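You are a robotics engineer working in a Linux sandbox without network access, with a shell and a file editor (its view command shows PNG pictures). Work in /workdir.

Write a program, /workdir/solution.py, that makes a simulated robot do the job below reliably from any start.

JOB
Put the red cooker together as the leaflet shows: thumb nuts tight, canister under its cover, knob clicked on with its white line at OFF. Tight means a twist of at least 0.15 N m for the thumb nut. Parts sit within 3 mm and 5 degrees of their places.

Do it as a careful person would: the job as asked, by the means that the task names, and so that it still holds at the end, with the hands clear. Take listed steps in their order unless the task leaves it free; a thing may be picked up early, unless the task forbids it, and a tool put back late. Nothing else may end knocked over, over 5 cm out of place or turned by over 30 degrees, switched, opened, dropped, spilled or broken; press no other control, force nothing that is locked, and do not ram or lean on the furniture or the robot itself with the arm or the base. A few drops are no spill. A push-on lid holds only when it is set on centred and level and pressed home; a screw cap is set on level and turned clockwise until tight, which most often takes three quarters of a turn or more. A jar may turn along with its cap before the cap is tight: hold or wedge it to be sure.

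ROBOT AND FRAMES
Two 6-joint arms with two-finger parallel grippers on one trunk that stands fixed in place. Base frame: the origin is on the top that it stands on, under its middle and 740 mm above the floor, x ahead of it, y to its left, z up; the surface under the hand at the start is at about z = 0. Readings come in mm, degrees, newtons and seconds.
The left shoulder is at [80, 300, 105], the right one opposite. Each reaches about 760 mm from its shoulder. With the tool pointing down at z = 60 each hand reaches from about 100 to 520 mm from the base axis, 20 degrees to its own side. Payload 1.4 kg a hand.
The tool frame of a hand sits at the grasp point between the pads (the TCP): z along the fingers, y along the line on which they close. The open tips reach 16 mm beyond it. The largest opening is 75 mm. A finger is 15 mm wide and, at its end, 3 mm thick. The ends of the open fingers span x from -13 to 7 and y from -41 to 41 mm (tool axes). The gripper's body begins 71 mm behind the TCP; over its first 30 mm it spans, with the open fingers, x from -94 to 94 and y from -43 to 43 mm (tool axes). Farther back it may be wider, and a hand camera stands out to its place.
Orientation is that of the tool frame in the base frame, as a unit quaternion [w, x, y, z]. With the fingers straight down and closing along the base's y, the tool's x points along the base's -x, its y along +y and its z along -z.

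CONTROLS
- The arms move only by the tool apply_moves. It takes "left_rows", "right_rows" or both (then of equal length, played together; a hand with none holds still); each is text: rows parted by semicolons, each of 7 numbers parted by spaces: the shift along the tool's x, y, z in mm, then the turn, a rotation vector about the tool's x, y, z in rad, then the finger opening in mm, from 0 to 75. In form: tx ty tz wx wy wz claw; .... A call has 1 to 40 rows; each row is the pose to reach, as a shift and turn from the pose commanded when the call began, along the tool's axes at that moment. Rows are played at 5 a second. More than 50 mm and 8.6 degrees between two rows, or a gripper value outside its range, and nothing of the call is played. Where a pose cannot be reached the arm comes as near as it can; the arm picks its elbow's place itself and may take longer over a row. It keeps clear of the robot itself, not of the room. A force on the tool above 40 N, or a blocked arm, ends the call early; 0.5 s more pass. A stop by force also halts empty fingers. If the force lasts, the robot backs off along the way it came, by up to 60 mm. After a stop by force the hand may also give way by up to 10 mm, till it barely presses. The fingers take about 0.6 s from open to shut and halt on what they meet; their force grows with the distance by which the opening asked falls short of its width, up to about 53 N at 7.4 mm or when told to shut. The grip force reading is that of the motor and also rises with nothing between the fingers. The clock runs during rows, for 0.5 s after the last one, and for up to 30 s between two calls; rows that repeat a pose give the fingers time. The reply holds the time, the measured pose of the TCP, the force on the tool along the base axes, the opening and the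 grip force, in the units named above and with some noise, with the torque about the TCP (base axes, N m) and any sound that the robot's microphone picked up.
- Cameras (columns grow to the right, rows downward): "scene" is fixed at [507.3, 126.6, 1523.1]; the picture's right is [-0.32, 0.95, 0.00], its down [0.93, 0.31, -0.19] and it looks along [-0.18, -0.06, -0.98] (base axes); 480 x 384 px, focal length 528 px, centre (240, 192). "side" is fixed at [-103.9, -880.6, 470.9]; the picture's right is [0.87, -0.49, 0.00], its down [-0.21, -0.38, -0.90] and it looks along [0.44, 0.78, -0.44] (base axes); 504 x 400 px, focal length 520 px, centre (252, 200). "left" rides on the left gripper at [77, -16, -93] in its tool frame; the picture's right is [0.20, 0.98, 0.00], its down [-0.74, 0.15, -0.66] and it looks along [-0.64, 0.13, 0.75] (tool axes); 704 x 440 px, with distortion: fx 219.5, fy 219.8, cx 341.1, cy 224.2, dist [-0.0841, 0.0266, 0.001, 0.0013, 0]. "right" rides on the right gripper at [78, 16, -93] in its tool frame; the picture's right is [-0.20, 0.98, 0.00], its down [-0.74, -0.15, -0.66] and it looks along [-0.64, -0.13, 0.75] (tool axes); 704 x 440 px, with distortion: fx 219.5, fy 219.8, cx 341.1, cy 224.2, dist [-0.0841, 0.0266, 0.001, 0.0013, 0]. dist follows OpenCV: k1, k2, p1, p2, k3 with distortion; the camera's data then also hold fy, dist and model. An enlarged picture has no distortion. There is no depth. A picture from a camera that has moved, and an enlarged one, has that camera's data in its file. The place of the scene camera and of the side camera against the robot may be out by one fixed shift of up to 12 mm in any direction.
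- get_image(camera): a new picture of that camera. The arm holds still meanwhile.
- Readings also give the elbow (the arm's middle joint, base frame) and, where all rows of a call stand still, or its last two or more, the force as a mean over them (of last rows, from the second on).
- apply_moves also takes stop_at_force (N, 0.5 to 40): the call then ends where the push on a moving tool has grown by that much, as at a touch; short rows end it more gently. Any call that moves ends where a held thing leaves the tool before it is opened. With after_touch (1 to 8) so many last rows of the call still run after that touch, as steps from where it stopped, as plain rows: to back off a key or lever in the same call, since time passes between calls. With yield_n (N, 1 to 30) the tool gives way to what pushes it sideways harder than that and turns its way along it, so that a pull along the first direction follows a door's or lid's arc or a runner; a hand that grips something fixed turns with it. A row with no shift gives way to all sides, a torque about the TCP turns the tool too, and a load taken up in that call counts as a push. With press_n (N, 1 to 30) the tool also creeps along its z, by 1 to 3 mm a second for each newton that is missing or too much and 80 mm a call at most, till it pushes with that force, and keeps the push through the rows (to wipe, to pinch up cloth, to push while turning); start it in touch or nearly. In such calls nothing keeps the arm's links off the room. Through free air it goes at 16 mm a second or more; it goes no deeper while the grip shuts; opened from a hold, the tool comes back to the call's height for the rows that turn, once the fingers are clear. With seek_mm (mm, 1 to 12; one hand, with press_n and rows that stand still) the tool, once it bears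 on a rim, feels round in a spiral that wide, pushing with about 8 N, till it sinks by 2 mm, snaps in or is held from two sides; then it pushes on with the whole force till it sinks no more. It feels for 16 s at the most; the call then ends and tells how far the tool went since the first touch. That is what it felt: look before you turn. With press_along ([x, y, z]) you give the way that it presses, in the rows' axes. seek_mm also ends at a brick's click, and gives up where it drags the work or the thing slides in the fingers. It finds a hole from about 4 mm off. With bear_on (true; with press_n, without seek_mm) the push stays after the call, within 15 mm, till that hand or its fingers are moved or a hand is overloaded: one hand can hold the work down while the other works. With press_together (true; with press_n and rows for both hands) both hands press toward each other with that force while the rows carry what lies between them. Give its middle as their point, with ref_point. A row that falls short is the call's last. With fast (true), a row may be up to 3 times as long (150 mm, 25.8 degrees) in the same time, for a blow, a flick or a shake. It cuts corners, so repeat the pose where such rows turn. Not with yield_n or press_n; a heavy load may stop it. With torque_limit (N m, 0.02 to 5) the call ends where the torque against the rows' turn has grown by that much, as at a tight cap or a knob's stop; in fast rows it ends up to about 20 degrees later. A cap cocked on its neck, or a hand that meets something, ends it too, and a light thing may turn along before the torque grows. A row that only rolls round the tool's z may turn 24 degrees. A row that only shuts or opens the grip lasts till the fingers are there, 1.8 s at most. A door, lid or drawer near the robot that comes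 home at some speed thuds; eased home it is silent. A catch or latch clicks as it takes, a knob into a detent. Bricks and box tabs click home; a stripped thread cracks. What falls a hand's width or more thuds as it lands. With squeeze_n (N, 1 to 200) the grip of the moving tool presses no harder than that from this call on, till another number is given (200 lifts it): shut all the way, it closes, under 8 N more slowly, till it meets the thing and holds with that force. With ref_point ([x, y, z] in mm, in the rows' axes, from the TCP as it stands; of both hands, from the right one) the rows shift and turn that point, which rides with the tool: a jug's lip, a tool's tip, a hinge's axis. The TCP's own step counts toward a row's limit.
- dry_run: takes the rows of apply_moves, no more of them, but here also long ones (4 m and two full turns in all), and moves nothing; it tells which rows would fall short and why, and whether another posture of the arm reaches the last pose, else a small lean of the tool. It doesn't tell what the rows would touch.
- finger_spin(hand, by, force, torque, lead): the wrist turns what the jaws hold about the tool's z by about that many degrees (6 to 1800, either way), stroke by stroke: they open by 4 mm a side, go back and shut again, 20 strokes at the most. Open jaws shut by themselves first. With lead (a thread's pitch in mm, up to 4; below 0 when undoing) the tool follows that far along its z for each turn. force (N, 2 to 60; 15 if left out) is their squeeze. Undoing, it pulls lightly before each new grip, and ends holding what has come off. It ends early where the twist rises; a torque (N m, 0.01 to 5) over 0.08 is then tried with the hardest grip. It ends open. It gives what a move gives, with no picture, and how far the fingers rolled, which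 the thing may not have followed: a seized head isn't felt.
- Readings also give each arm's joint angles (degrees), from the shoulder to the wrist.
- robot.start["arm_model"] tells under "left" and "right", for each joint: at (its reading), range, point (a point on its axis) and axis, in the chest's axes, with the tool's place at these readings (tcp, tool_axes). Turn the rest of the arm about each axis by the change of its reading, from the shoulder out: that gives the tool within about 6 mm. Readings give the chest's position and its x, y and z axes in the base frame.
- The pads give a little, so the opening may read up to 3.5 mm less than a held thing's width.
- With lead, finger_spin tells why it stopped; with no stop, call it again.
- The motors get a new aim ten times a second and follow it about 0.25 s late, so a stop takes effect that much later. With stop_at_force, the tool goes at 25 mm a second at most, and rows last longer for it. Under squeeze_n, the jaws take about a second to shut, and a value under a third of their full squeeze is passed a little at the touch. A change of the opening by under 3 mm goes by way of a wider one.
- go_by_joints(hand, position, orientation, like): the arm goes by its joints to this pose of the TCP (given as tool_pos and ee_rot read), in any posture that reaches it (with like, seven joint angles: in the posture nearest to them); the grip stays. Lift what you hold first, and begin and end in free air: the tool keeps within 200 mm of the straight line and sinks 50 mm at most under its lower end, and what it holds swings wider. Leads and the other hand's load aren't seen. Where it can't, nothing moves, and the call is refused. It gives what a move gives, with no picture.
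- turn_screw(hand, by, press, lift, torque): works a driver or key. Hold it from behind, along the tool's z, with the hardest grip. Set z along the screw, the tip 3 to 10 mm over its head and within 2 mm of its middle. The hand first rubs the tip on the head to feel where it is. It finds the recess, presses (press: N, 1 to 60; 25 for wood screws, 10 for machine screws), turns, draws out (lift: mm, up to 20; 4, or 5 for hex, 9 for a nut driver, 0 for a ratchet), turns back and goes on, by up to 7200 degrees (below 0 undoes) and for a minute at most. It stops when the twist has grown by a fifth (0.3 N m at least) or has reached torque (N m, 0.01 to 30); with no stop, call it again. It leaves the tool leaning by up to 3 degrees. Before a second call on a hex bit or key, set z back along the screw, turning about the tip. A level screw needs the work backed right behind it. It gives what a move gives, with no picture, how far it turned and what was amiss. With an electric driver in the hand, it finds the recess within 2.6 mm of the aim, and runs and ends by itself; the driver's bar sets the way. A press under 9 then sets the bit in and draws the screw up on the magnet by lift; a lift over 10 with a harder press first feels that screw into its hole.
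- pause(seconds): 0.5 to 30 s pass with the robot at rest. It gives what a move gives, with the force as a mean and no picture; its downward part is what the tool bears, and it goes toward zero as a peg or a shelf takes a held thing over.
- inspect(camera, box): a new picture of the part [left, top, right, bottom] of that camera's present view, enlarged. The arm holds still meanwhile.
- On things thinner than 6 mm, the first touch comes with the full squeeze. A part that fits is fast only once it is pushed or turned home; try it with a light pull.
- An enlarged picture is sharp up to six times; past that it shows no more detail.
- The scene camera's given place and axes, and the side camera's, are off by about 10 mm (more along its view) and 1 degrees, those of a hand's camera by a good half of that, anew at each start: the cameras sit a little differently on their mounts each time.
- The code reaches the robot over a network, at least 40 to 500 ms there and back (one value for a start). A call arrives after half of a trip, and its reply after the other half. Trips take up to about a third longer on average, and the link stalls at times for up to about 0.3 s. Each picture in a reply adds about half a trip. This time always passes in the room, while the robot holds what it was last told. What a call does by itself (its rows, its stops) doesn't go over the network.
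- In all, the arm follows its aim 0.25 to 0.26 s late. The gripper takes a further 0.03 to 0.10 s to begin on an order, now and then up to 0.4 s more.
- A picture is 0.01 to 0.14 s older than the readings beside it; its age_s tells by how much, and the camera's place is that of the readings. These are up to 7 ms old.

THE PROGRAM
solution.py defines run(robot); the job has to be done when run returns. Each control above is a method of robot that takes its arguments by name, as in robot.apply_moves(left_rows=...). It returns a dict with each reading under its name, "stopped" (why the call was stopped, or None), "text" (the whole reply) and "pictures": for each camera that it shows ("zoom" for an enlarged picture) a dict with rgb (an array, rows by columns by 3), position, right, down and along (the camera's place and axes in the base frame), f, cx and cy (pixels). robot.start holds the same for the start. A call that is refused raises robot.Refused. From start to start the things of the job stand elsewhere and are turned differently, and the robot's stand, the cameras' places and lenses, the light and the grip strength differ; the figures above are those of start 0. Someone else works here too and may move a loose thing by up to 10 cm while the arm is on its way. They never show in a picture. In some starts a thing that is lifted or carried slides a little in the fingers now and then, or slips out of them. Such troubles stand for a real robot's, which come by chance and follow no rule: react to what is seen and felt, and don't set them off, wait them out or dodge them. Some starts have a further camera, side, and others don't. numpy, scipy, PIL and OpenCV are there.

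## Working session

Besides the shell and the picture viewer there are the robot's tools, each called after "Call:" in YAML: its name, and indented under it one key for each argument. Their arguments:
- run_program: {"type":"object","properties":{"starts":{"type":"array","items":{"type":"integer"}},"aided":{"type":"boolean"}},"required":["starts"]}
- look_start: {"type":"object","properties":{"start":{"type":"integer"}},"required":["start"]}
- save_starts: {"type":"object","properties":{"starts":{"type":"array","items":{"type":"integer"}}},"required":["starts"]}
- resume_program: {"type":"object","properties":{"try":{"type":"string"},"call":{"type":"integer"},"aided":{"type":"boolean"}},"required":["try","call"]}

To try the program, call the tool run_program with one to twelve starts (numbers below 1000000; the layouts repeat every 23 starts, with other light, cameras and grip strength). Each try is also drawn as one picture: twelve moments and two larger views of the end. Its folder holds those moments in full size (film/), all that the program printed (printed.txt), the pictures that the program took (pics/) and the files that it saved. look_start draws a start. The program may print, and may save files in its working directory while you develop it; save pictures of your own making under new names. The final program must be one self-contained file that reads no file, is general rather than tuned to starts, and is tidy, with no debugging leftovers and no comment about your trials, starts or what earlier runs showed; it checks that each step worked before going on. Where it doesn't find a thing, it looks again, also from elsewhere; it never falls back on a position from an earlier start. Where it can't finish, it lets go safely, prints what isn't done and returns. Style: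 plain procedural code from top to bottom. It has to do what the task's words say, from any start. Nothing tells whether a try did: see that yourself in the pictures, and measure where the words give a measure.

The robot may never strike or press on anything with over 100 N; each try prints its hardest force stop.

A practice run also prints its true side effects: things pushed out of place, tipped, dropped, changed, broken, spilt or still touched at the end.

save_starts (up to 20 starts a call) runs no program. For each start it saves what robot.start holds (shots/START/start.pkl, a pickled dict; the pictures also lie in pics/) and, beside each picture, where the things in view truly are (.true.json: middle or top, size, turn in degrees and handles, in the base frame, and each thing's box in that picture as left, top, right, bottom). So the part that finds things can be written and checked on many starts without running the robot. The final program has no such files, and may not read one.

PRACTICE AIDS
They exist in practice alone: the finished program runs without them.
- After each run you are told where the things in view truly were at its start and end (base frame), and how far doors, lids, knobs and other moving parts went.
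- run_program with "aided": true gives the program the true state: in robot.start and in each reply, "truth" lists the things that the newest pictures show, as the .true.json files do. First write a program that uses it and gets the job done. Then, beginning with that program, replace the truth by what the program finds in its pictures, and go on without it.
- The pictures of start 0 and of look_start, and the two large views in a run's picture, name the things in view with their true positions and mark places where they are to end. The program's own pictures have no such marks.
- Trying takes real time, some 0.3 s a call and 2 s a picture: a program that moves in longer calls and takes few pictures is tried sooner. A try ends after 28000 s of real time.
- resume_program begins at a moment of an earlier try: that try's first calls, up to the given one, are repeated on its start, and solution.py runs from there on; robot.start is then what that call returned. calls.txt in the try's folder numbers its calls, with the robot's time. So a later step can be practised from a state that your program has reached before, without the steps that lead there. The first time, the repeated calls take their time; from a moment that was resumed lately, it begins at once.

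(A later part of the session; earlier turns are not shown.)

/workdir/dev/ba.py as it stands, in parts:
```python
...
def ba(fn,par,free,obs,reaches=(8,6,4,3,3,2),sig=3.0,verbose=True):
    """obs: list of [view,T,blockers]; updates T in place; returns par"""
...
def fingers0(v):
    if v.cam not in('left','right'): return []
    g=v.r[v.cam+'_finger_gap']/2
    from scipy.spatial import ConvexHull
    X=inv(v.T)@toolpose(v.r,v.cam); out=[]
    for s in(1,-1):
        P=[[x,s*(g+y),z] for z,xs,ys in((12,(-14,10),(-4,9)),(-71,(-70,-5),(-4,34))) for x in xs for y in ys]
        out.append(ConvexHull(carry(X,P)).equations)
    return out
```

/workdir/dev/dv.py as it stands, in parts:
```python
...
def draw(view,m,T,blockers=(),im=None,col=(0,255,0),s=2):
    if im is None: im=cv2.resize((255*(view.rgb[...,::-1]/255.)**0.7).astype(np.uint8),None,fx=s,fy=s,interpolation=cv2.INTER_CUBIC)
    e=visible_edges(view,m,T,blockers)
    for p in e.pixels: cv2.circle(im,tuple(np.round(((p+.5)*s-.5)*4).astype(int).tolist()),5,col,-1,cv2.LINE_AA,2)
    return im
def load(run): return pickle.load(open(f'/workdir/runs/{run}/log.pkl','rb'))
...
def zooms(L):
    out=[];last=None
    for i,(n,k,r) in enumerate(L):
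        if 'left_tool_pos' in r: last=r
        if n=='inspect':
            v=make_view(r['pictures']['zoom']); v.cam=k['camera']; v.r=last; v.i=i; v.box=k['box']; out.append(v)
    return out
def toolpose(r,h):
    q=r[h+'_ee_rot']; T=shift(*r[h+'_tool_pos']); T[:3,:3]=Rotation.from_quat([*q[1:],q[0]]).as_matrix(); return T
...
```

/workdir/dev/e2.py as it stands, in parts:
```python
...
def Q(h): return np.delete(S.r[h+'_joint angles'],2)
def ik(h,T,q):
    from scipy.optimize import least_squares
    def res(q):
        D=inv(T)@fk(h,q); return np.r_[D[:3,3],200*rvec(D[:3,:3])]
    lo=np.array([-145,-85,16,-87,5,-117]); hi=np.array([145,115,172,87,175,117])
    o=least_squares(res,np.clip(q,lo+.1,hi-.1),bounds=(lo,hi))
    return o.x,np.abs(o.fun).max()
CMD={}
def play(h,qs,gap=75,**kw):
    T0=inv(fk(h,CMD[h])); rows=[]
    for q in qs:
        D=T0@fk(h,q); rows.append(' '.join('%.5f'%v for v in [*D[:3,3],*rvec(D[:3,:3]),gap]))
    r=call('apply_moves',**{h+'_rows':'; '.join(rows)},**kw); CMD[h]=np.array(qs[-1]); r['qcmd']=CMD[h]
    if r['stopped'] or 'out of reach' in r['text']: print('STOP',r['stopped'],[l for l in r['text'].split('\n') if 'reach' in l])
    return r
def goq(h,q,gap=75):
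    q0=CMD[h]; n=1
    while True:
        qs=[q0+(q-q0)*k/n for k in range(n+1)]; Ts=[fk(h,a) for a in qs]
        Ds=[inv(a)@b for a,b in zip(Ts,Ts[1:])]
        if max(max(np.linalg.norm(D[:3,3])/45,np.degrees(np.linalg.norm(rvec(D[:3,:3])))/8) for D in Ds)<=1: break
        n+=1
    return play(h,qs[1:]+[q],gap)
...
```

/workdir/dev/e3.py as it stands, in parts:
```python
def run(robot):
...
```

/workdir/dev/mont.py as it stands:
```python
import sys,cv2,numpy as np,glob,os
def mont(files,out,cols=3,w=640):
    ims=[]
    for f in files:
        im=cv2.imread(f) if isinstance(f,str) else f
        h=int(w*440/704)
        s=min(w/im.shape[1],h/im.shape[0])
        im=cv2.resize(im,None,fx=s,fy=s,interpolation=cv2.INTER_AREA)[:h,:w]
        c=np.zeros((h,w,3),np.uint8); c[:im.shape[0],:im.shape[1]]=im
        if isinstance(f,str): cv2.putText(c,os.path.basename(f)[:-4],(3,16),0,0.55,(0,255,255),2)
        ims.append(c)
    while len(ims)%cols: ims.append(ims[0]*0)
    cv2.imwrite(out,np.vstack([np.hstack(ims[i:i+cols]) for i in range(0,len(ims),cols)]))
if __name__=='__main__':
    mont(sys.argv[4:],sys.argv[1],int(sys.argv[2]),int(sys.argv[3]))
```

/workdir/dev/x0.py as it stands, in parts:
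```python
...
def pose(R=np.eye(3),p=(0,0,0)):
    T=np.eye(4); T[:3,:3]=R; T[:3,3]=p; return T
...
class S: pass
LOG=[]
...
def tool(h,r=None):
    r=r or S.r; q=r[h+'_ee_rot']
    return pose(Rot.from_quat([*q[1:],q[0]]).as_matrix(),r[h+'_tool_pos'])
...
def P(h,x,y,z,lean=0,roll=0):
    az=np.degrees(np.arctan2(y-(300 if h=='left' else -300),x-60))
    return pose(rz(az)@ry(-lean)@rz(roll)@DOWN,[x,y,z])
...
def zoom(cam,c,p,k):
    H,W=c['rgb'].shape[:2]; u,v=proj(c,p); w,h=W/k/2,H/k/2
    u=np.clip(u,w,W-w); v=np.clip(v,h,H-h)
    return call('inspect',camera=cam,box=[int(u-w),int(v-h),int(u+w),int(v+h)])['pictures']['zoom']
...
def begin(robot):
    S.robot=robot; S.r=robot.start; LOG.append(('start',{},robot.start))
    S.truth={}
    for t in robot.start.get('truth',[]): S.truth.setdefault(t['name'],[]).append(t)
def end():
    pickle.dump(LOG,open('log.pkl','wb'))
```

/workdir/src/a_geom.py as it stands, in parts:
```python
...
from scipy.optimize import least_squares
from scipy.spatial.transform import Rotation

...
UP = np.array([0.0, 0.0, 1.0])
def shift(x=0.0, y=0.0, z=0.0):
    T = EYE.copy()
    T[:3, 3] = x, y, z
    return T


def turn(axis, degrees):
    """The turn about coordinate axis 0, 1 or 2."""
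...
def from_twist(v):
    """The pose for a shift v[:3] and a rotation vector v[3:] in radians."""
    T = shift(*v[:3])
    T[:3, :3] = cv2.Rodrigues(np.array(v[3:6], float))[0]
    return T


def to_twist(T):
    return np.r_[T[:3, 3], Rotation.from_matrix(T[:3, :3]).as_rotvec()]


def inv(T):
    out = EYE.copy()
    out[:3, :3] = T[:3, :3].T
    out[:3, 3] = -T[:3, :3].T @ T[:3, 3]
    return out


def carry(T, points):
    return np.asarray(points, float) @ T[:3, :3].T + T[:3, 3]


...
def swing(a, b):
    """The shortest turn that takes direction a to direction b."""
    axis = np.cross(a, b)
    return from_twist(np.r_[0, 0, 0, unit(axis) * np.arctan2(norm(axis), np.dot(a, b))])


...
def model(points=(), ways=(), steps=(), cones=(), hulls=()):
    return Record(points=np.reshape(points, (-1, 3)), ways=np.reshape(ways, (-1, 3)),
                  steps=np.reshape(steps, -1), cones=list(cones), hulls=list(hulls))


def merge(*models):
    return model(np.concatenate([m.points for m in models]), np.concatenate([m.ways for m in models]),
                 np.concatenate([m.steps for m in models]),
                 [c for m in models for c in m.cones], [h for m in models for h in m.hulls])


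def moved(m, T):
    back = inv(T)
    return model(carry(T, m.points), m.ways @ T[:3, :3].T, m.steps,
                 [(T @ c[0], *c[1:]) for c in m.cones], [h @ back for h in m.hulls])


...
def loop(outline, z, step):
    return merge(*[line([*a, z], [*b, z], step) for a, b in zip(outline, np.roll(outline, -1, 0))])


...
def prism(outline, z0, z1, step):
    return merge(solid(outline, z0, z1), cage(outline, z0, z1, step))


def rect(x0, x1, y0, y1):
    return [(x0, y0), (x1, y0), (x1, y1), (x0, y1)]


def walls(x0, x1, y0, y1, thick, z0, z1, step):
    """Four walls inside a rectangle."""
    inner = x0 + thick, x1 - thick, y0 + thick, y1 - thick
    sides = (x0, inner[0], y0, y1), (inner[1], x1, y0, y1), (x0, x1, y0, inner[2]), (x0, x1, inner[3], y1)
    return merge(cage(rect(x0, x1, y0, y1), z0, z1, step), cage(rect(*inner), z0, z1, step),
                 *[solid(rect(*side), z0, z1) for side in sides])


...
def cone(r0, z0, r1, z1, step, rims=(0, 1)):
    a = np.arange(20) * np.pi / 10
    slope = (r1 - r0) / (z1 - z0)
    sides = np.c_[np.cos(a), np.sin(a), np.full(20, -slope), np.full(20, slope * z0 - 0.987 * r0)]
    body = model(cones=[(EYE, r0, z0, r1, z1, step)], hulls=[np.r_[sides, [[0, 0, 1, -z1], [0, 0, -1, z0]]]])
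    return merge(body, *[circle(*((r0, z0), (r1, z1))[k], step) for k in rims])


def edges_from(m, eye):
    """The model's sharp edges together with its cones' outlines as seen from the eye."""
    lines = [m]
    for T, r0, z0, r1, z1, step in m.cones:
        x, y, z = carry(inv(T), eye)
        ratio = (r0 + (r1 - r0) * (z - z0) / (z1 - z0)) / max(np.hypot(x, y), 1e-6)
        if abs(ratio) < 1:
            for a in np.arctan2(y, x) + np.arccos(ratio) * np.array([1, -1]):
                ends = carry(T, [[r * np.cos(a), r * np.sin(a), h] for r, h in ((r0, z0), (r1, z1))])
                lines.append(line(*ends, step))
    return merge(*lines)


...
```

View /workdir/tmp/a.png

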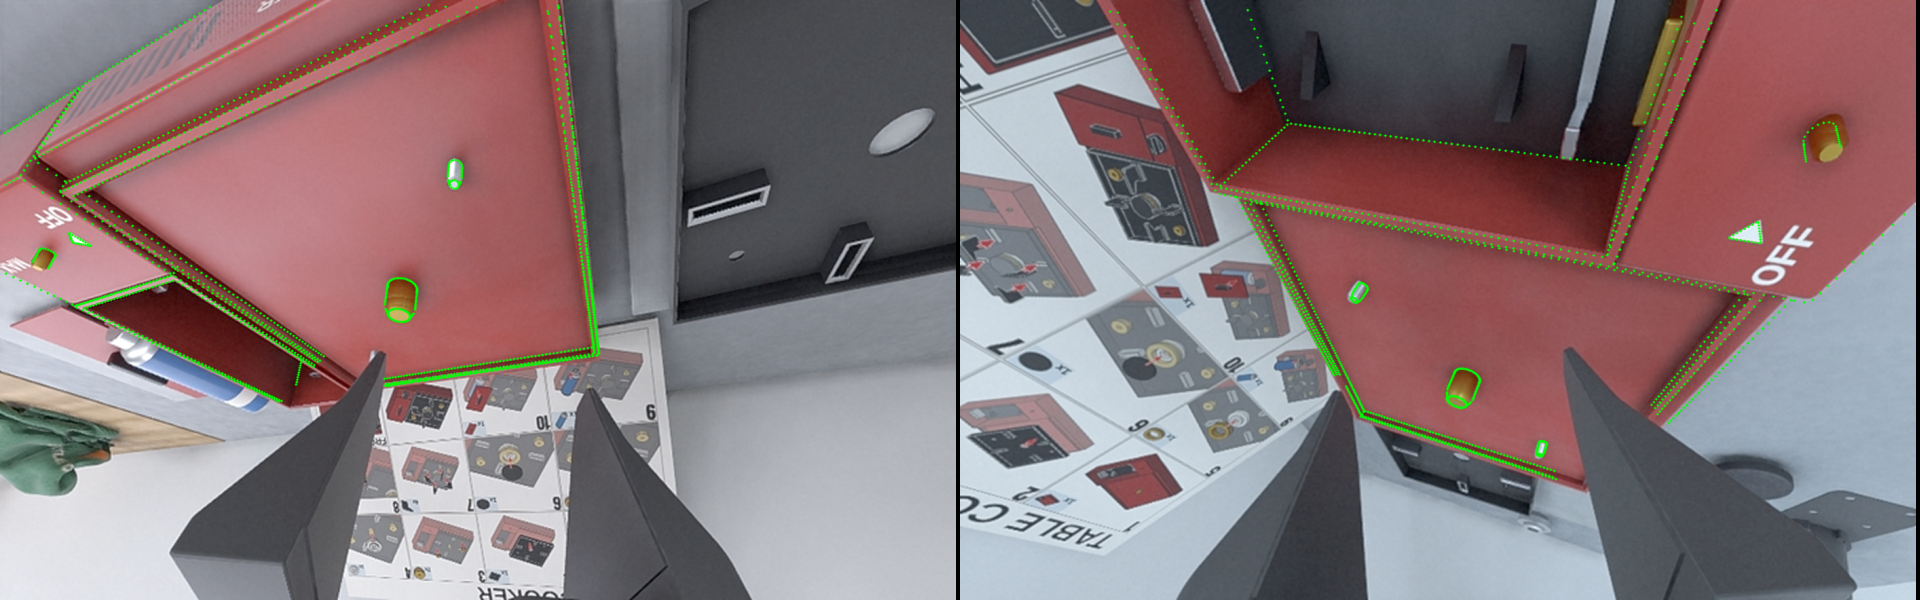

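```bash
cd /workdir/src && python3 - <<'EOF'
s=open('a_geom.py').read()
s=s.replace("from scipy.spatial.transform","from scipy.spatial import ConvexHull\nfrom scipy.spatial.transform")
s=s.replace('''def edges_from(m, eye):''','''def hull(points):
    return model(hulls=[np.unique(ConvexHull(points).equations.round(6), axis=0)])


def rounded(x0, x1, y0, y1, z0, z1, r, step):
    """A box with rounded edges: these show only where they form its outline."""
    middle, half = np.array([x0 + x1, y0 + y1, z0 + z1]) / 2, np.array([x1 - x0, y1 - y0, z1 - z0]) / 2 - r
    signs = np.array([[x, y, z] for x in (-1, 1) for y in (-1, 1) for z in (-1, 1)])
    box = hull([middle + s * (half + r * axis) for s in signs for axis in np.eye(3)])
    box.cones = [(shift(*(middle + s * half)) @ swing(UP, np.eye(3)[k]), r, 0, r, 2 * half[k], step)
                 for k in range(3) for s in signs if s[k] < 0 and (k == 2 or s[2] > 0)]
    return box


def edges_from(m, eye):''')
open('a_geom.py','w').write(s)
EOF
cd ../dev; cat > f3.py <<'EOF'
from ba import *
def cooker(p,s=3):
    peg=lambda r,z0,z1,c,ch: merge(cone(r,z0,r,z1-ch,1,(0,)),cone(r,z1-ch,r-c,z1,1,(1,)))
    bay=merge(walls(-p.bw,p.bw,p.by0,p.by1,p.bt,p.zf,p.zt,s),rounded(-p.cw,p.cw,p.cy0,p.by0,6,p.zc,p.r,s),
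      moved(peg(p.kr,p.zc,p.kz,p.kc,p.kh),shift(p.kx,p.ky)),loop([(p.t0,p.ky-p.tw),(p.t1,p.ky),(p.t0,p.ky+p.tw)],p.zc+.2,1),
      prism(rect(-p.ew,p.ew,p.ey,p.by1-p.bt),p.zf,p.ez,2),prism(rect(-p.gw,p.gw,p.gy0,p.gy1),p.zf,p.gz,2),
      prism(rect(p.gw,p.hw,p.gy0,p.gy1),p.zf,p.hz,2),prism(rect(-p.hw,-p.gw,p.gy0,p.gy1),p.zf,p.hz,2))
    return merge(rounded(p.x0,p.x1,-p.y,p.y,6,p.zd,p.r,s),walls(-p.ro,p.ro,-p.ro,p.ro,p.rt,p.zd,p.zr,s),peg(p.pr,p.zd,p.pz,p.pc,p.ph),
      *[moved(peg(p.sr,p.zd,p.sz,p.sc,p.sh),shift(k*p.sx,k*p.sy)) for k in(1,-1)],moved(bay,shift(p.bx)))
par=dict(x0=-112,x1=112,y=123,zd=60,ro=111.5,rt=3,zr=66,bx=159,bw=46.5,cw=46.5,by0=-60.5,by1=122,bt=3,zf=8,zt=70,cy0=-123,zc=70,pr=9,pz=81,pc=2.5,ph=5,sr=3,sz=71,sc=1,sh=3,sx=62,sy=62,kr=3,kz=82,kc=1,kh=3,kx=0,ky=-93.5,t0=-28.5,t1=-22,tw=4.6,r=2.5,ew=19,ey=111,ez=38,gw=18,gy0=-35,gy1=-29,gz=22,hw=27,hz=42)
if __name__=='__main__':
    _,obs=pickle.load(open('obs2.pkl','rb'))
    for o in obs: o[1]=o[1]@shift(-47.3,0,2.4)
    free=[k for k in par if k not in('zd','sx','sy','x1')]
    par=ba(cooker,par,free,obs,(5,4,3))
    par=ba(cooker,par,'ew ey ez gw gy0 gy1 gz hw hz'.split(),[list(o) for o in obs[::2]],(12,10,8,6),sig=8)
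    par=ba(cooker,par,free,obs,(5,4,3,3,2))
    for o in obs: o[0].slopes={}
    pickle.dump((par,obs),open('obs3.pkl','wb'))
    mont([draw(v,cooker(Record(**par)),T,bl) for v,T,bl in [obs[16],obs[20]]],'../tmp/a.png',2,960)
EOF
time python3 f3.py
cat > f4.py <<'EOF'
from ba import *
par,obs=pickle.load(open('obs3.pkl','rb'))
for v,T,bl in obs:
    if v.run not in('007_start0','007_start5') or v.f>400: continue
    cam=v.C@shift(-47)@inv(T); tp=toolpose(v.r,v.cam); X=inv(tp)@v.T; tt=cam@inv(X)
    if v.run=='007_start0' or v.cam=='left': print(v.run[-2:],v.cam[0],np.delete(v.r[v.cam+'_joint angles'],2).round(),(tt-tp)[:3,3].round(1),np.degrees(to_twist(inv(tp)@tt)[3:]).round(1))
EOF
python3 f4.py
```

```text
rms 0.66 x0=-110.59, y=122.68, ro=111.21, rt=3.09, zr=65.80, bx=158.68, bw=46.58, cw=46.77, by0=-60.21, by1=121.64, bt=3.42, zf=8.77, zt=69.52, cy0=-122.81, zc=70.42, pr=9.03, pz=79.86, pc=2.50, ph=5.25(0.2), sr=3.02, sz=70.43, sc=1.05, sh=3.74(0.3), kr=2.98, kz=80.49, kc=1.19, kh=3.05(0.5), kx=0.26, ky=-93.17, t0=-29.13, t1=-22.35(0.2), tw=4.90, r=4.51, ew=19.77, ey=109.90, ez=36.05, gw=17.68, gy0=-36.00, gy1=-31.19, gz=21.14, hw=27.54, hz=40.99
rms 0.86 ew=19.91, ey=110.56, ez=35.75, gw=17.66, gy0=-35.87, gy1=-31.18, gz=21.08, hw=27.56, hz=41.02
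rms 0.48 x0=-110.71, y=122.58, ro=111.10, rt=3.12, zr=65.37, bx=158.68, bw=46.67, cw=46.85, by0=-60.10, by1=121.64, bt=3.38, zf=8.42, zt=69.22, cy0=-123.07, zc=70.41, pr=8.94, pz=79.26, pc=2.47, ph=4.36(0.3), sr=2.99, sz=69.94, sc=1.03, sh=3.77(0.3), kr=2.97, kz=80.08, kc=1.16, kh=2.83(0.5), kx=0.28, ky=-93.01, t0=-29.77, t1=-22.67(0.2), tw=5.14(0.2), r=5.18, ew=19.81, ey=109.89, ez=35.59, gw=17.72, gy0=-35.98, gy1=-31.14, gz=20.73, hw=27.59, hz=40.69
t0 l [ 32.  -5. 113.  43.  86.  74.] [-6.5 -6.   2.5] [ 0.7 -0.9  1.7]
t0 l [ 30.   4.  95.  55.  93. -62.] [-3.9 -0.7  5.8] [-1.2  0.9  1.7]
t0 l [ 36.  14.  86.  57.  93. -65.] [-5.  11.6  7.9] [-1.7  1.   1.5]
t0 l [50. 16. 81. 67. 91. -8.] [-9.4 -3.1 -1.4] [-2.7 -0.2  1.5]
t0 l [38. -0. 95. 68. 88. 52.] [-7.9 -7.8  0.6] [-0.1 -1.1  1.6]
t0 l [ 26.  -4. 101.  58.  90.  -5.] [-11.   -3.    1.8] [-1.7 -1.4  1.8]
t0 l [ 13.  -7. 113.  54.  88.  56.] [-5.2 -6.1  3.7] [ 0.3 -0.2  1.5]
t0 l [ 42.   8.  83.  73.  91. -31.] [-6.9 -0.3 -0.5] [-1.6  0.1  1.3]
t0 l [21.  8. 92. 65. 90. 26.] [-3.4 -4.5  1.1] [-0.3 -0.5  1.9]
t0 l [ 37. -21. 117.  53.  96. -64.] [-8.2 -0.7  8. ] [-2.   1.8  1.9]
t0 l [ 53.  22.  73.  52.  93. -55.] [-5.8  0.2 -0.9] [-1.2  1.3  2. ]
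t0 l [33.  7. 93. 76. 90. 73.] [-4.7 -9.1 -0.2] [ 0.8 -1.   1.5]
t0 l [ 50.  22.  71.  73.  91. -67.] [-3.2  0.8  0.6] [-1.4  1.3  1.3]
t0 l [41. 34. 53. 87. 90. 42.] [-7.9 -6.9 -1.5] [-0.2 -1.1  1.5]
t0 r [ 35.  26.  67.  65.  91. -44.] [ 1.6  3.2 -8.7] [0.3 0.8 4.6]
t0 r [ 35.  25.  64.  73.  91. -21.] [ 2.5  0.5 -8.9] [0.2 0.2 5. ]
t0 r [42. 14. 76. 68. 90.  3.] [  0.6   2.2 -10.7] [ 1.1 -0.   4.6]
t0 r [ 49.  11.  92.  49.  93. -56.] [ 0.5  0.4 -9.2] [0.9 0.2 5.2]
t0 r [35. 24. 70. 57. 89. 31.] [-0.2  0.8 -8.3] [-0.8 -0.6  4.5]
t0 r [ 47.  28.  68.  52.  92. -77.] [-0.3  0.8 -6.4] [0.6 0.3 5. ]
t0 r [48. 38. 42. 79. 89. 31.] [  1.2   0.2 -11.7] [ 0.4 -0.6  4.8]
t0 r [43. 31. 60. 57. 88. 32.] [  1.7  -2.6 -10.5] [-0.7  0.4  4.3]
t0 r [ 55.  49.  38.  58.  92. -70.] [ 0.2  1.4 -6.3] [0.6 0.7 4.6]
t0 r [54. 25. 70. 53. 89. 34.] [ -1.7   2.2 -12.7] [ 0.4 -0.1  4.2]
t0 r [38. 29. 53. 80. 88. 53.] [-0.6 -0.9 -9.1] [-1.3 -0.3  4.9]
t0 r [ 54.  39.  47.  79.  90. -26.] [ 0.6  0.5 -9.9] [ 0.5 -0.2  5.2]
t0 r [ 32.  36.  55.  79.  91. -18.] [  1.6   0.7 -10.6] [1.2 0.2 5. ]
t0 r [24. 28. 71. 65. 89. 46.] [  0.5  -0.  -10.5] [-0.5 -0.5  4.7]
t5 l [ 35.  -6. 110.  44.  86.  50.] [ 4.8 -6.7 -6.1] [ 2.  -0.6 -0.2]
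t5 l [41. 25. 72. 54. 87. 62.] [  4.6  -8.2 -11.1] [ 1.4 -1.8 -0.7]
t5 l [ 52.  15.  79.  85.  90. -48.] [ -3.4  -9.7 -16.9] [-2.2 -0.3 -1.4]
t5 l [34. 28. 66. 84. 90. 26.] [  0.9  -5.  -16.1] [ 1.  -2.6 -1. ]
t5 l [ 59.  27.  61.  78.  90. -16.] [ -3.9 -12.6 -11.4] [-0.7 -1.2 -1.3]
t5 l [41. 23. 78. 68. 89. 78.] [  1.9  -6.1 -16.2] [ 1.8 -1.9 -0.7]
t5 l [54. 28. 65. 68. 89. 58.] [  0.9 -11.3 -15.9] [ 0.8 -2.4 -0.8]
t5 l [35. 22. 76. 56. 89. 28.] [  5.8  -8.3 -11.5] [ 0.  -2.  -0.9]
t5 l [43. -4. 98. 72. 90.  1.] [  3.3  -9.6 -12.9] [-0.4 -2.  -0.9]
t5 l [53. 19. 79. 68. 89. 27.] [ -4.6 -11.9 -11. ] [-0.2 -1.3 -1.2]
t5 l [ 41.  26.  67.  60.  90. -14.] [  1.2 -14.3  -8.4] [-1.9 -0.1 -1.6]
t5 l [ 40.  -6. 101.  64.  90.   2.] [  4.4  -9.8 -10.7] [-0.3 -2.1 -1. ]
real	1m42.749s
user	1m42.210s
sys	0m0.480s
```

View /workdir/tmp/a.png

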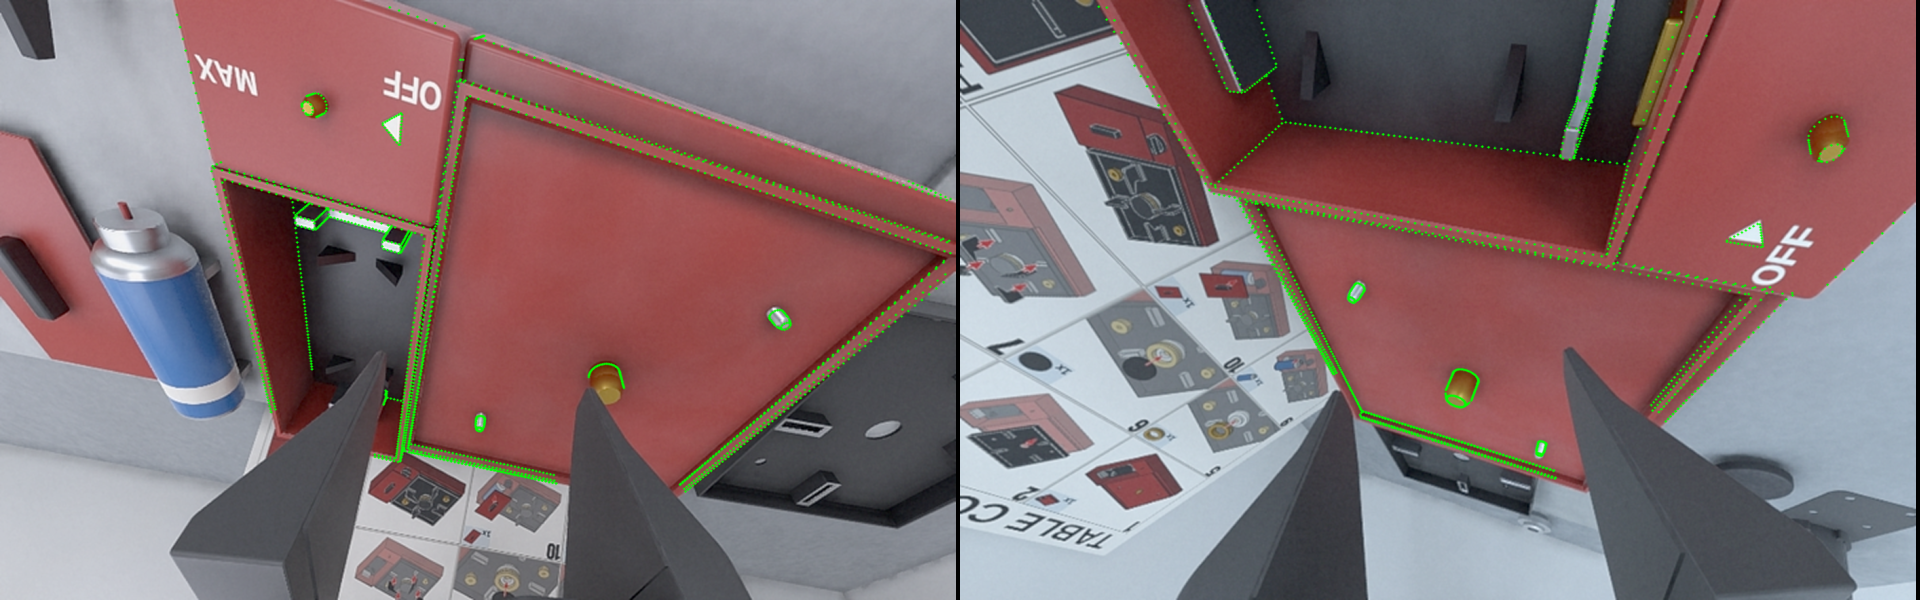

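```bash
cd /workdir/dev; cat > f5.py <<'EOF'
from ba import *
par,obs=pickle.load(open('obs3.pkl','rb'))
def frames(h,q):
    s=1 if h=='left' else -1
    a,b,c,d,e,f=q; out=[]; T=EYE
    for A in (shift(60,300*s,105)@turn(2,-s*a),shift(20)@turn(1,b),shift(z=264)@turn(1,c),shift(-60,0,245)@turn(1,d),shift(z=73.3)@turn(0,-s*(e-90)),turn(2,-s*f),shift(44,0,167)):
        T=T@A; out.append(T)
    return out
def grav(h,q):
    F=frames(h,q); s=1 if h=='left' else -1
    ax=[-s*F[0][:3,2],F[1][:3,1],F[2][:3,1],F[3][:3,1],-s*F[4][:3,0],-s*F[5][:3,2]]
    ms=[(1,1.2,carry(F[1],[0,0,132])),(2,.9,carry(F[2],[-50,0,120])),(3,.5,carry(F[3],[0,0,50])),(5,1.1,carry(F[5],[0,0,60]))]
    return np.array([sum(np.cross(p-F[j][:3,3],[0,0,-m*9.81e-3])@ax[j] for k,m,p in ms if k>=j) for j in range(6)])
sets=[]
for run in('007_start0','007_start5'):
    L=load(run)
    for h in('left','right'):
        D=[]
        for v,T,bl in obs:
            if v.run==run and v.cam==h and v.f<400:
                qs=[np.delete(r[h+'_joint angles'],2) for n,k,r in L[:v.i] if h+'_rows' in k]
                q=qs[-1]; tp=toolpose(v.r,h)
                D.append((q,np.clip((q-qs[-2])/1.,-1,1),grav(h,q),inv(frames(h,q)[-1])@tp,inv(tp)@v.T,v.C@shift(-47.3,0,2.7),inv(T)))
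        sets.append((h,D))
def res(x,h,D):
    out=[]
    for q,d,g,E,X,C,Ti in D:
        qq=q+x[:6]+x[15:21]*g+x[21:27]*d
        tt=C@shift(x[12],x[13])@turn(2,x[14])@Ti@inv(X@from_twist(np.r_[x[6:9],np.radians(x[9:12])]))
        e=to_twist(inv(frames(h,qq)[-1]@E)@tt); out.append(np.r_[e[:3],np.degrees(e[3:])])
    return np.array(out)
for name,sg,sb in(('off',1e-4,1e-4),('off+g',.5,1e-4),('off+g+b',.5,.5)):
    print(name)
    for h,D in sets:
        sd=np.r_[[2]*6,[4]*3,[.5]*3,.4,.4,.4,[sg]*6,[sb]*6]
        o=least_squares(lambda x:np.r_[(res(x,h,D)*[1,1,1,4,4,4]).ravel(),x/sd],np.zeros(27),loss='soft_l1',x_scale=sd)
        r=res(o.x,h,D); print(h,'rms',r.std(0),'off',o.x[:6],'cam',o.x[6:12],*(['g',o.x[15:21],'b',o.x[21:]] if sb>.1 else []))
print(r)
EOF
python3 f5.py
```

```text
off
left rms [3.11 1.31 2.74 0.44 0.43 0.25] off [ 0.92  0.13 -0.05 -1.11  1.32 -1.03] cam [-2.09  0.02 -7.04  0.54  0.01  0.2 ]
right rms [1.14 1.52 1.32 0.52 0.3  0.31] off [ 0.37 -0.67  2.1  -1.97  0.65  4.93] cam [-4.14 -0.28  2.66  0.44 -0.12  0.21]
left rms [1.44 1.72 2.4  0.63 0.59 0.35] off [ 1.7  -0.77  0.97 -1.52  1.53  1.87] cam [ 0.51 -5.22 11.94 -0.25 -0.35 -0.6 ]
right rms [5.04 2.83 6.94 1.25 1.25 0.58] off [ 0.49  0.32  0.93 -0.47  2.14  4.12] cam [ 0.1  -0.03 -5.21  0.29 -0.24 -0.04]
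off+g
left rms [3.3  1.47 2.43 0.42 0.45 0.26] off [ 1.29 -2.12  1.68 -0.87  1.28 -0.97] cam [-2.19 -1.65 -4.17  0.49  0.11  0.3 ]
right rms [1.13 1.48 1.29 0.52 0.3  0.31] off [ 0.37 -0.66  3.51 -2.18  0.65  4.93] cam [-4.11 -0.    2.35  0.43 -0.11  0.21]
left rms [1.46 1.7  1.92 0.56 0.59 0.34] off [ 1.75 -2.21  2.01 -1.76  1.66  1.92] cam [ 0.48 -5.17 12.97 -0.03 -0.37 -0.58]
right rms [5.09 2.47 6.6  1.21 1.25 0.57] off [ 0.46 -1.36  0.66 -0.28  2.08  4.17] cam [ 0.57 -1.22 -3.46  0.26 -0.33 -0.1 ]
off+g+b
left rms [3.29 1.5  2.45 0.42 0.44 0.26] off [ 1.32 -2.2   1.54 -0.86  1.29 -0.9 ] cam [-2.05 -1.51 -3.92  0.52  0.12  0.31] g [-0.    0.18 -0.19  0.59 -0.   -0.  ] b [-0.06 -0.01 -0.03 -0.06 -0.03  0.05]
right rms [1.17 1.48 1.1  0.49 0.27 0.28] off [ 0.35 -0.99  3.17 -2.26  0.64  4.92] cam [-4.1   0.03  2.02  0.5  -0.11  0.21] g [-0.    0.03 -0.18  0.24 -0.01  0.  ] b [-0.01 -0.15 -0.07  0.01 -0.12 -0.12]
left rms [1.49 1.46 1.9  0.49 0.55 0.3 ] off [ 1.73 -2.57  1.93 -2.02  1.67  2.11] cam [ 0.2  -4.55 12.85 -0.   -0.36 -0.49] g [-0.    0.15 -0.05  0.3   0.01  0.  ] b [ 0.09 -0.12 -0.05 -0.07  0.31 -0.21]
right rms [5.09 2.37 6.58 1.2  1.26 0.59] off [ 0.47 -1.29  0.49 -0.2   2.09  4.21] cam [ 0.54 -1.31 -3.35  0.26 -0.34 -0.1 ] g [-0.    0.14  0.12 -0.17 -0.03  0.  ] b [-0.02  0.02 -0.02 -0.05 -0.04 -0.06]
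[[-19.37   8.81  24.89  -4.51   4.82  -2.06]
 [ -0.48  -0.24  -0.02  -0.16  -0.02  -0.04]
 [ -0.69  -0.68  -1.55   0.12  -0.35  -0.06]
 [  0.35  -0.72  -1.94  -0.17  -0.3   -0.17]
 [ -0.26  -0.05  -0.38   0.55   0.05  -0.23]
 [  0.71   1.4   -0.07   0.11   0.14   0.3 ]
 [  1.88  -0.39   2.56   0.36  -0.15  -0.13]
 [ -0.29  -0.16  -0.01   0.16   0.02   0.31]
 [  0.88   1.47   2.1    0.23   0.05  -0.03]
 [ -0.42   0.71   0.05  -0.26   0.31   0.42]
 [  0.56  -0.21   0.22   0.02  -0.04   0.2 ]
 [ -0.62  -0.95  -2.64  -0.29  -0.18  -0.01]
 [  0.18  -0.05  -0.47  -0.08  -0.01  -0.17]
 [  0.73  -0.15   0.43   0.06   0.14   0.44]]
```

```bash
cd /workdir/dev; cat > f6.py <<'EOF'
exec(open('f5.py').read().split("for name,sg,sb")[0])
for h,D in sets[:3]:
    n=len(D)
    def rr(y):
        x=np.r_[y[:15],np.zeros(12)]; dq=y[15:].reshape(n,6)
        return res(x,h,[(d[0]+dq[i],)+d[1:] for i,d in enumerate(D)])
    sd=np.r_[[2]*6,[4]*3,[.5]*3,.4,.4,.4,[.4]*(6*n)]
    o=least_squares(lambda y:np.r_[(rr(y)*[3,3,3,10,10,10]).ravel(),y/sd],np.zeros(len(sd)),loss='soft_l1',x_scale=sd,max_nfev=15)
    print(h,o.x[:15]); r=rr(o.x)
    for i in np.argsort([d[0][5] for d in D]): print(D[i][0].round(),D[i][1].round(0),o.x[15:].reshape(n,6)[i].round(1),np.abs(r[i]).max().round(1))
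EOF
python3 f6.py
```

```text
left [ 1.41 -1.05  0.77 -0.84  1.47 -0.66 -2.1  -0.95 -4.62  0.49  0.04  0.21  0.    0.17 -0.53]
[ 50.  22.  71.  73.  91. -67.] [ 1.  1. -1. -1.  1. -1.] [-0.2  0.2  0.1 -0.1 -0.   0.1] 0.8
[ 36.  14.  86.  57.  93. -65.] [ 1.  1. -1.  1. -0. -1.] [-0.2 -0.3  0.   0.1  0.1 -0. ] 9.7
[ 37. -21. 117.  53.  96. -64.] [ 1. -1.  1. -1.  1. -1.] [ 0.2 -0.2 -0.2 -0.   0.1 -0.1] 6.0
[ 30.   4.  95.  55.  93. -62.] [-1.  1. -1.  1.  1. -1.] [ 0.1 -0.2 -0.3 -0.   0.1 -0.1] 1.6
[ 53.  22.  73.  52.  93. -55.] [ 1.  1. -1.  1. -1.  1.] [-0.   0.3  0.2  0.   0.1 -0.1] 0.5
[ 42.   8.  83.  73.  91. -31.] [ 1.  1. -1.  1.  1. -1.] [-0.   0.1  0.1 -0.  -0.1  0.1] 0.5
[50. 16. 81. 67. 91. -8.] [ 1.  1. -1.  1. -1.  1.] [ 0.1  0.3  0.1 -0.1  0.   0.1] 1.4
[ 26.  -4. 101.  58.  90.  -5.] [-1. -1.  1. -1.  1. -1.] [ 0.2 -0.3 -0.1  0.1  0.  -0.1] 1.9
[21.  8. 92. 65. 90. 26.] [-1.  0.  1. -1. -1.  1.] [-0.1  0.1 -0.  -0.  -0.  -0.2] 3.4
[41. 34. 53. 87. 90. 42.] [-1.  1. -1.  1. -1.  1.] [-0.   0.2  0.1 -0.  -0.1  0.1] 1.9
[38. -0. 95. 68. 88. 52.] [-1. -1.  1.  1. -1.  1.] [ 0.2  0.  -0.   0.  -0.1  0.1] 0.8
[ 13.  -7. 113.  54.  88.  56.] [-1. -1.  1. -1. -1.  1.] [-0.2 -0.2 -0.1  0.1 -0.   0. ] 2.5
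[33.  7. 93. 76. 90. 73.] [-1. -1.  1.  1. -1.  1.] [ 0.1  0.1 -0.  -0.2 -0.2  0.1] 0.4
[ 32.  -5. 113.  43.  86.  74.] [ 1.  1.  1. -1. -1.  1.] [-0.1 -0.2  0.   0.1  0.1 -0.1] 0.6
right [ 0.41 -0.83  2.61 -2.3   0.68  4.89 -4.26  0.66  2.49  0.4  -0.14  0.31 -0.29  0.21 -0.11]
[ 47.  28.  68.  52.  92. -77.] [ 1.  1. -1.  0.  1. -1.] [-0.2 -0.2 -0.   0.1 -0.3  0.1] 0.0
[ 55.  49.  38.  58.  92. -70.] [ 1.  1. -1.  1.  1. -1.] [-0.1 -0.2  0.2  0.2  0.2 -0.2] 0.4
[ 49.  11.  92.  49.  93. -56.] [ 1. -1.  1. -1.  1. -1.] [-0.  -0.1  0.  -0.4  0.1  0.4] 0.1
[ 35.  26.  67.  65.  91. -44.] [ 1.  1. -1. -1.  1. -1.] [ 0.2  0.2 -0.4  0.1 -0.1 -0. ] 0.6
[ 54.  39.  47.  79.  90. -26.] [ 1.  1. -1. -1.  1. -1.] [-0.1 -0.1  0.3  0.  -0.   0.4] 0.4
[ 35.  25.  64.  73.  91. -21.] [ 0. -0. -1.  1. -0.  1.] [-0.2  0.1 -0.3  0.2 -0.2  0.1] 0.4
[ 32.  36.  55.  79.  91. -18.] [-1. -1.  1. -0.  0.  1.] [ 0.2  0.1  0.  -0.1  0.7  0.5] 0.1
[42. 14. 76. 68. 90.  3.] [ 1. -1.  1. -1. -1.  1.] [ 0.4  0.3 -0.3  0.1  0.4  0.3] 0.6
[48. 38. 42. 79. 89. 31.] [ 1.  1. -1.  1. -1.  1.] [0.  0.1 0.3 0.  0.3 0.1] 0.4
[35. 24. 70. 57. 89. 31.] [-1.  1. -1.  1. -1.  1.] [ 0.  -0.3  0.1 -0.2 -0.3 -0.2] 0.2
[43. 31. 60. 57. 88. 32.] [-1. -1.  1. -1. -1.  1.] [-0.5  0.   0.1  0.2 -0.7 -1. ] 0.3
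[54. 25. 70. 53. 89. 34.] [-1. -1.  1. -1. -1.  1.] [ 0.4  0.5 -0.2 -0.   0.4 -0.2] 0.3
[24. 28. 71. 65. 89. 46.] [-1. -1.  1. -1. -1.  1.] [-0.   0.  -0.  -0.3 -0.1 -0. ] 0.0
[38. 29. 53. 80. 88. 53.] [-1.  1. -1.  1.  1.  1.] [-0.1 -0.4  0.3  0.1 -0.2  0. ] 0.8
left [ 1.53 -0.81  2.4  -3.02  1.53  2.12 -0.23 -1.41  7.   -0.12 -0.35 -0.49  0.11 -0.09 -0.2 ]
[ 52.  15.  79.  85.  90. -48.] [ 1. -1.  1.  1.  1. -1.] [ 0.1  0.1  0.1 -0.1 -0.1  0.2] 1.5
[ 59.  27.  61.  78.  90. -16.] [ 1. -1. -1. -1.  0. -1.] [ 0.1 -0.1  0.   0.2 -0.2  0.2] 0.2
[ 41.  26.  67.  60.  90. -14.] [-1.  1. -1. -1.  1. -1.] [ 0.  -0.1 -0.1 -0.   0.1  0.2] 1.6
[43. -4. 98. 72. 90.  1.] [-1. -1.  1.  1. -1.  1.] [ 0.  -0.1 -0.1 -0.  -0.1  0. ] 0.2
[ 40.  -6. 101.  64.  90.   2.] [-1. -1.  1.  1. -0.  1.] [-0.  -0.2 -0.2 -0.1 -0.  -0. ] 0.3
[34. 28. 66. 84. 90. 26.] [-1.  1. -1. -1.  0.  1.] [-0.1  0.   0.2  0.   0.   0. ] 3.1
[53. 19. 79. 68. 89. 27.] [ 1. -1.  1. -1. -0.  1.] [ 0.3 -0.   0.1  0.3 -0.1  0.2] 3.4
[35. 22. 76. 56. 89. 28.] [-1. -1.  1. -1.  0. -1.] [-0.3  0.1  0.  -0.1  0.3 -0.2] 0.2
[ 35.  -6. 110.  44.  86.  50.] [ 1.  1.  1. -1. -1.  1.] [-0.  -0.3 -0.3 -0.1 -0.1 -0.2] 1.7
[54. 28. 65. 68. 89. 58.] [ 1.  1. -1. -0. -0. -1.] [ 0.1  0.3  0.2 -0.   0.1 -0. ] 1.5
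[41. 25. 72. 54. 87. 62.] [ 1.  1. -1.  1.  1.  1.] [-0.2  0.1  0.  -0.1  0.1 -0.2] 0.4
[41. 23. 78. 68. 89. 78.] [-1. -1.  1. -1. -0.  1.] [ 0.1  0.2  0.1 -0.1  0.1 -0.1] 0.7
```

```bash
cd /workdir/dev; python3 -c "
from dv import *
A=zooms(load('007_start5')); B=zooms(load('006_start3')); C=zooms(load('007_start0'))
g=lambda v:(255*(v.rgb[...,::-1]/255.)**.6).astype(np.uint8)
print([(i,v.cam) for i,v in enumerate(C) if v.cam in('left','right') and v.f>500])
mont([g(v) for v in [A[15],B[16],A[16],C[22],C[23],C[24],C[25],A[43],A[45]]],'../tmp/a.png',3,600)
"
```

```text
[(22, 'left'), (23, 'left'), (24, 'left'), (25, 'left'), (30, 'left'), (35, 'left'), (40, 'left'), (43, 'right'), (44, 'right'), (45, 'right'), (46, 'right'), (51, 'right'), (56, 'right'), (61, 'right')]
```

View /workdir/tmp/a.png

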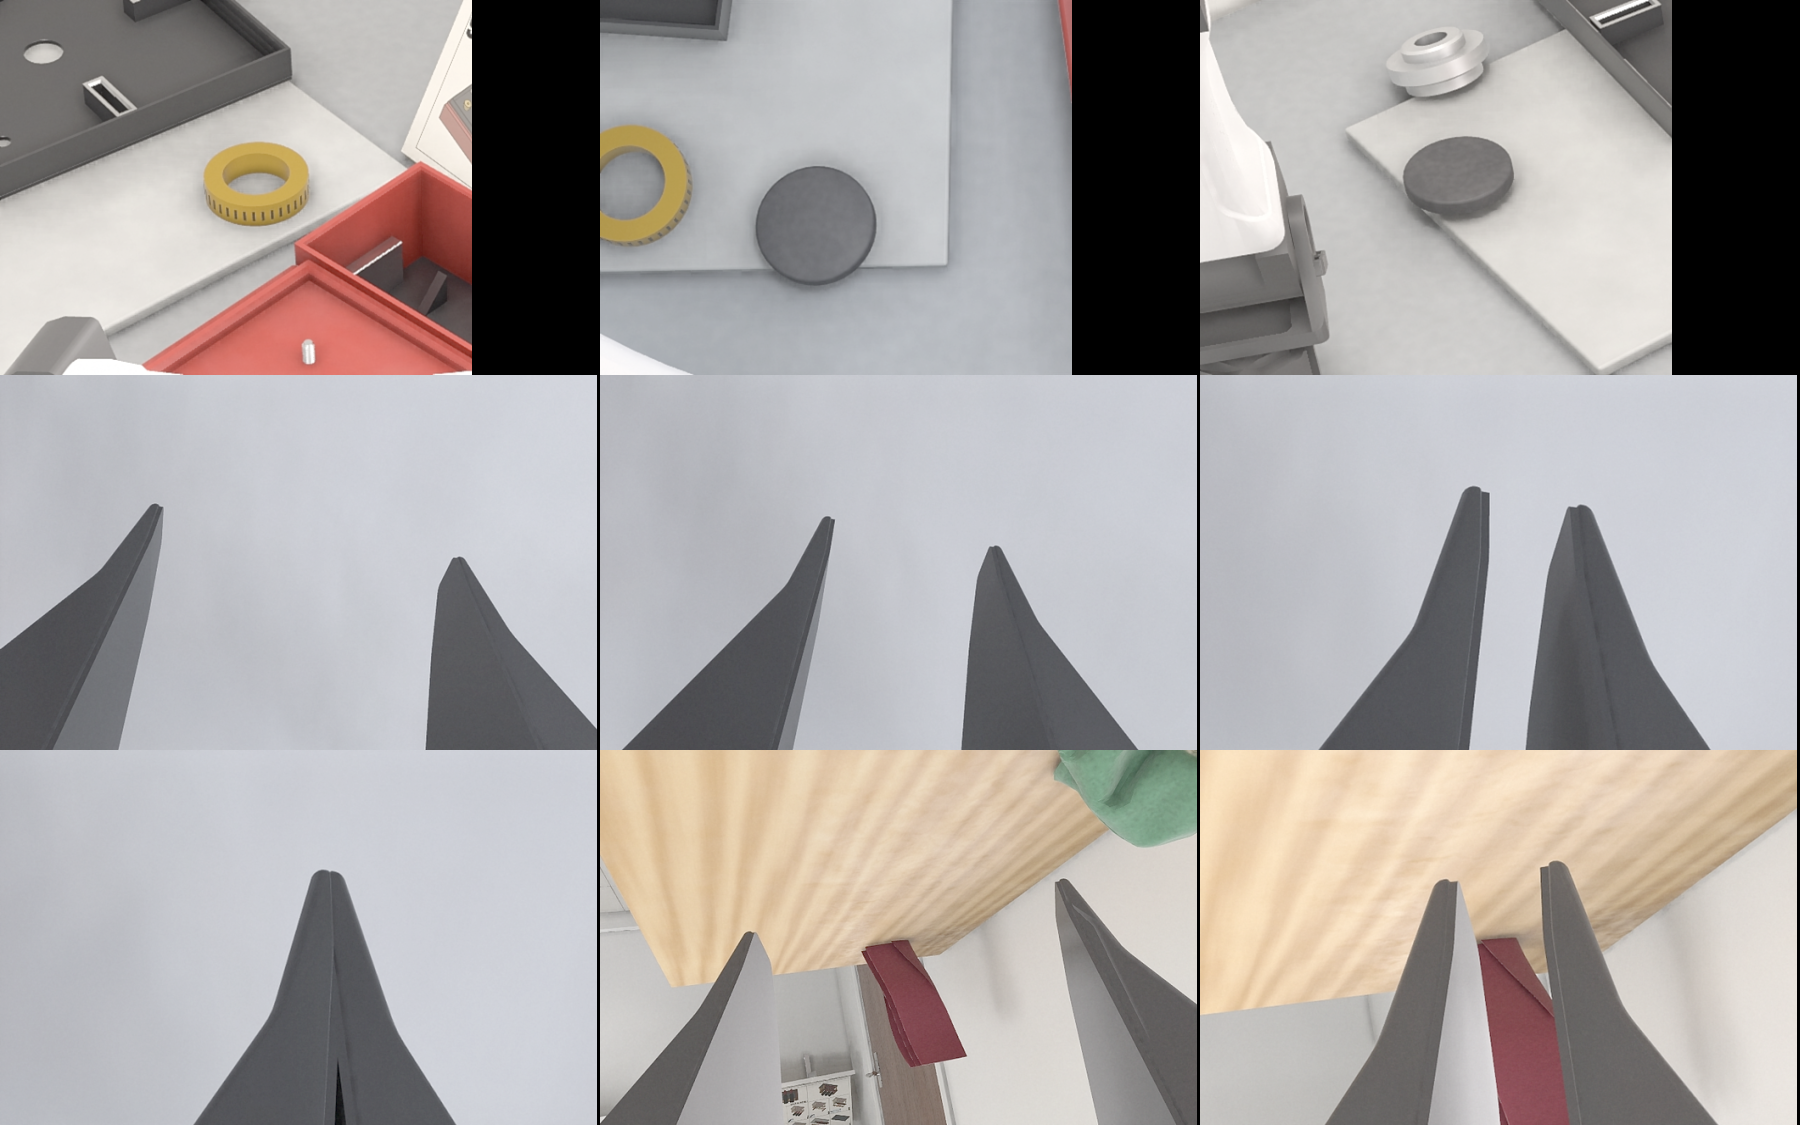

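```bash
cd /workdir/dev && cat > e4.py <<'EOF'
def campose(h):
    c=S.robot.start['pictures'][h]; X=inv(tool(h,S.robot.start))@pose(np.c_[c['right'],c['down'],c['along']],c['position'])
    T=tool(h)@X
    return dict(c,position=T[:3,3],right=T[:3,0],down=T[:3,1],along=T[:3,2])
def run(robot):
    begin(robot)
    for h in('left','right'): CMD[h]=Q(h)
    try:
        q=CMD['left'].copy(); q[1:]=[-20,90,70,90,0]; goq('left',q)
        h='right'
        c=S.robot.start['pictures']['side']
        for roll in (0,90,-90):
            goq(h,np.array([-25,20,70,88,90,roll])); zoom('side',c,tool(h)[:3,3]+[0,0,80],2.2); zoom('side',c,tool(h)[:3,3]+[0,0,20],6)
        for h,names in (('right',['thumb nut','control knob','pot prong','blue gas canister','canister cover']),('left',['burner base','flame ring','burner cap','drip pan'])):
            goq(h,np.array([-50,-20,90,70,90,0]))
            for g in (75,50,25,0):
                play(h,[CMD[h]]*3,g); box(h,341,235,3)
            for n in names:
                t=S.truth[n][-1 if n=='pot prong' else 0]
                x,y,z=t['centre']
                for lean,roll,dz in((25,0,70),(10,-75,55),(10,75,55),(35,0,50),(12,0,25)):
                    if n=='blue gas canister' or n=='pot prong': dz+=20
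                    q,e=ik(h,P(h,x,y,z+dz,lean,roll),np.array([0,20,90,60,90,0]))
                    if e>1: continue
                    if lean==25: goq(h,np.r_[CMD[h][0],0,80,70,90,0]);goq(h,np.r_[q[0],0,80,70,90,0])
                    goq(h,q)
                    zoom(h,campose(h),[x,y,z],(4 if dz>30 else 3) if t['size'][1]<70 else 1.4); LOG[-1][2]['what']=n
            goq(h,np.r_[CMD[h][0],0,80,70,90,0])
    finally:
        end()
EOF
cat x0.py e2.py e4.py > ../solution.py
```

```text
(no output)
```

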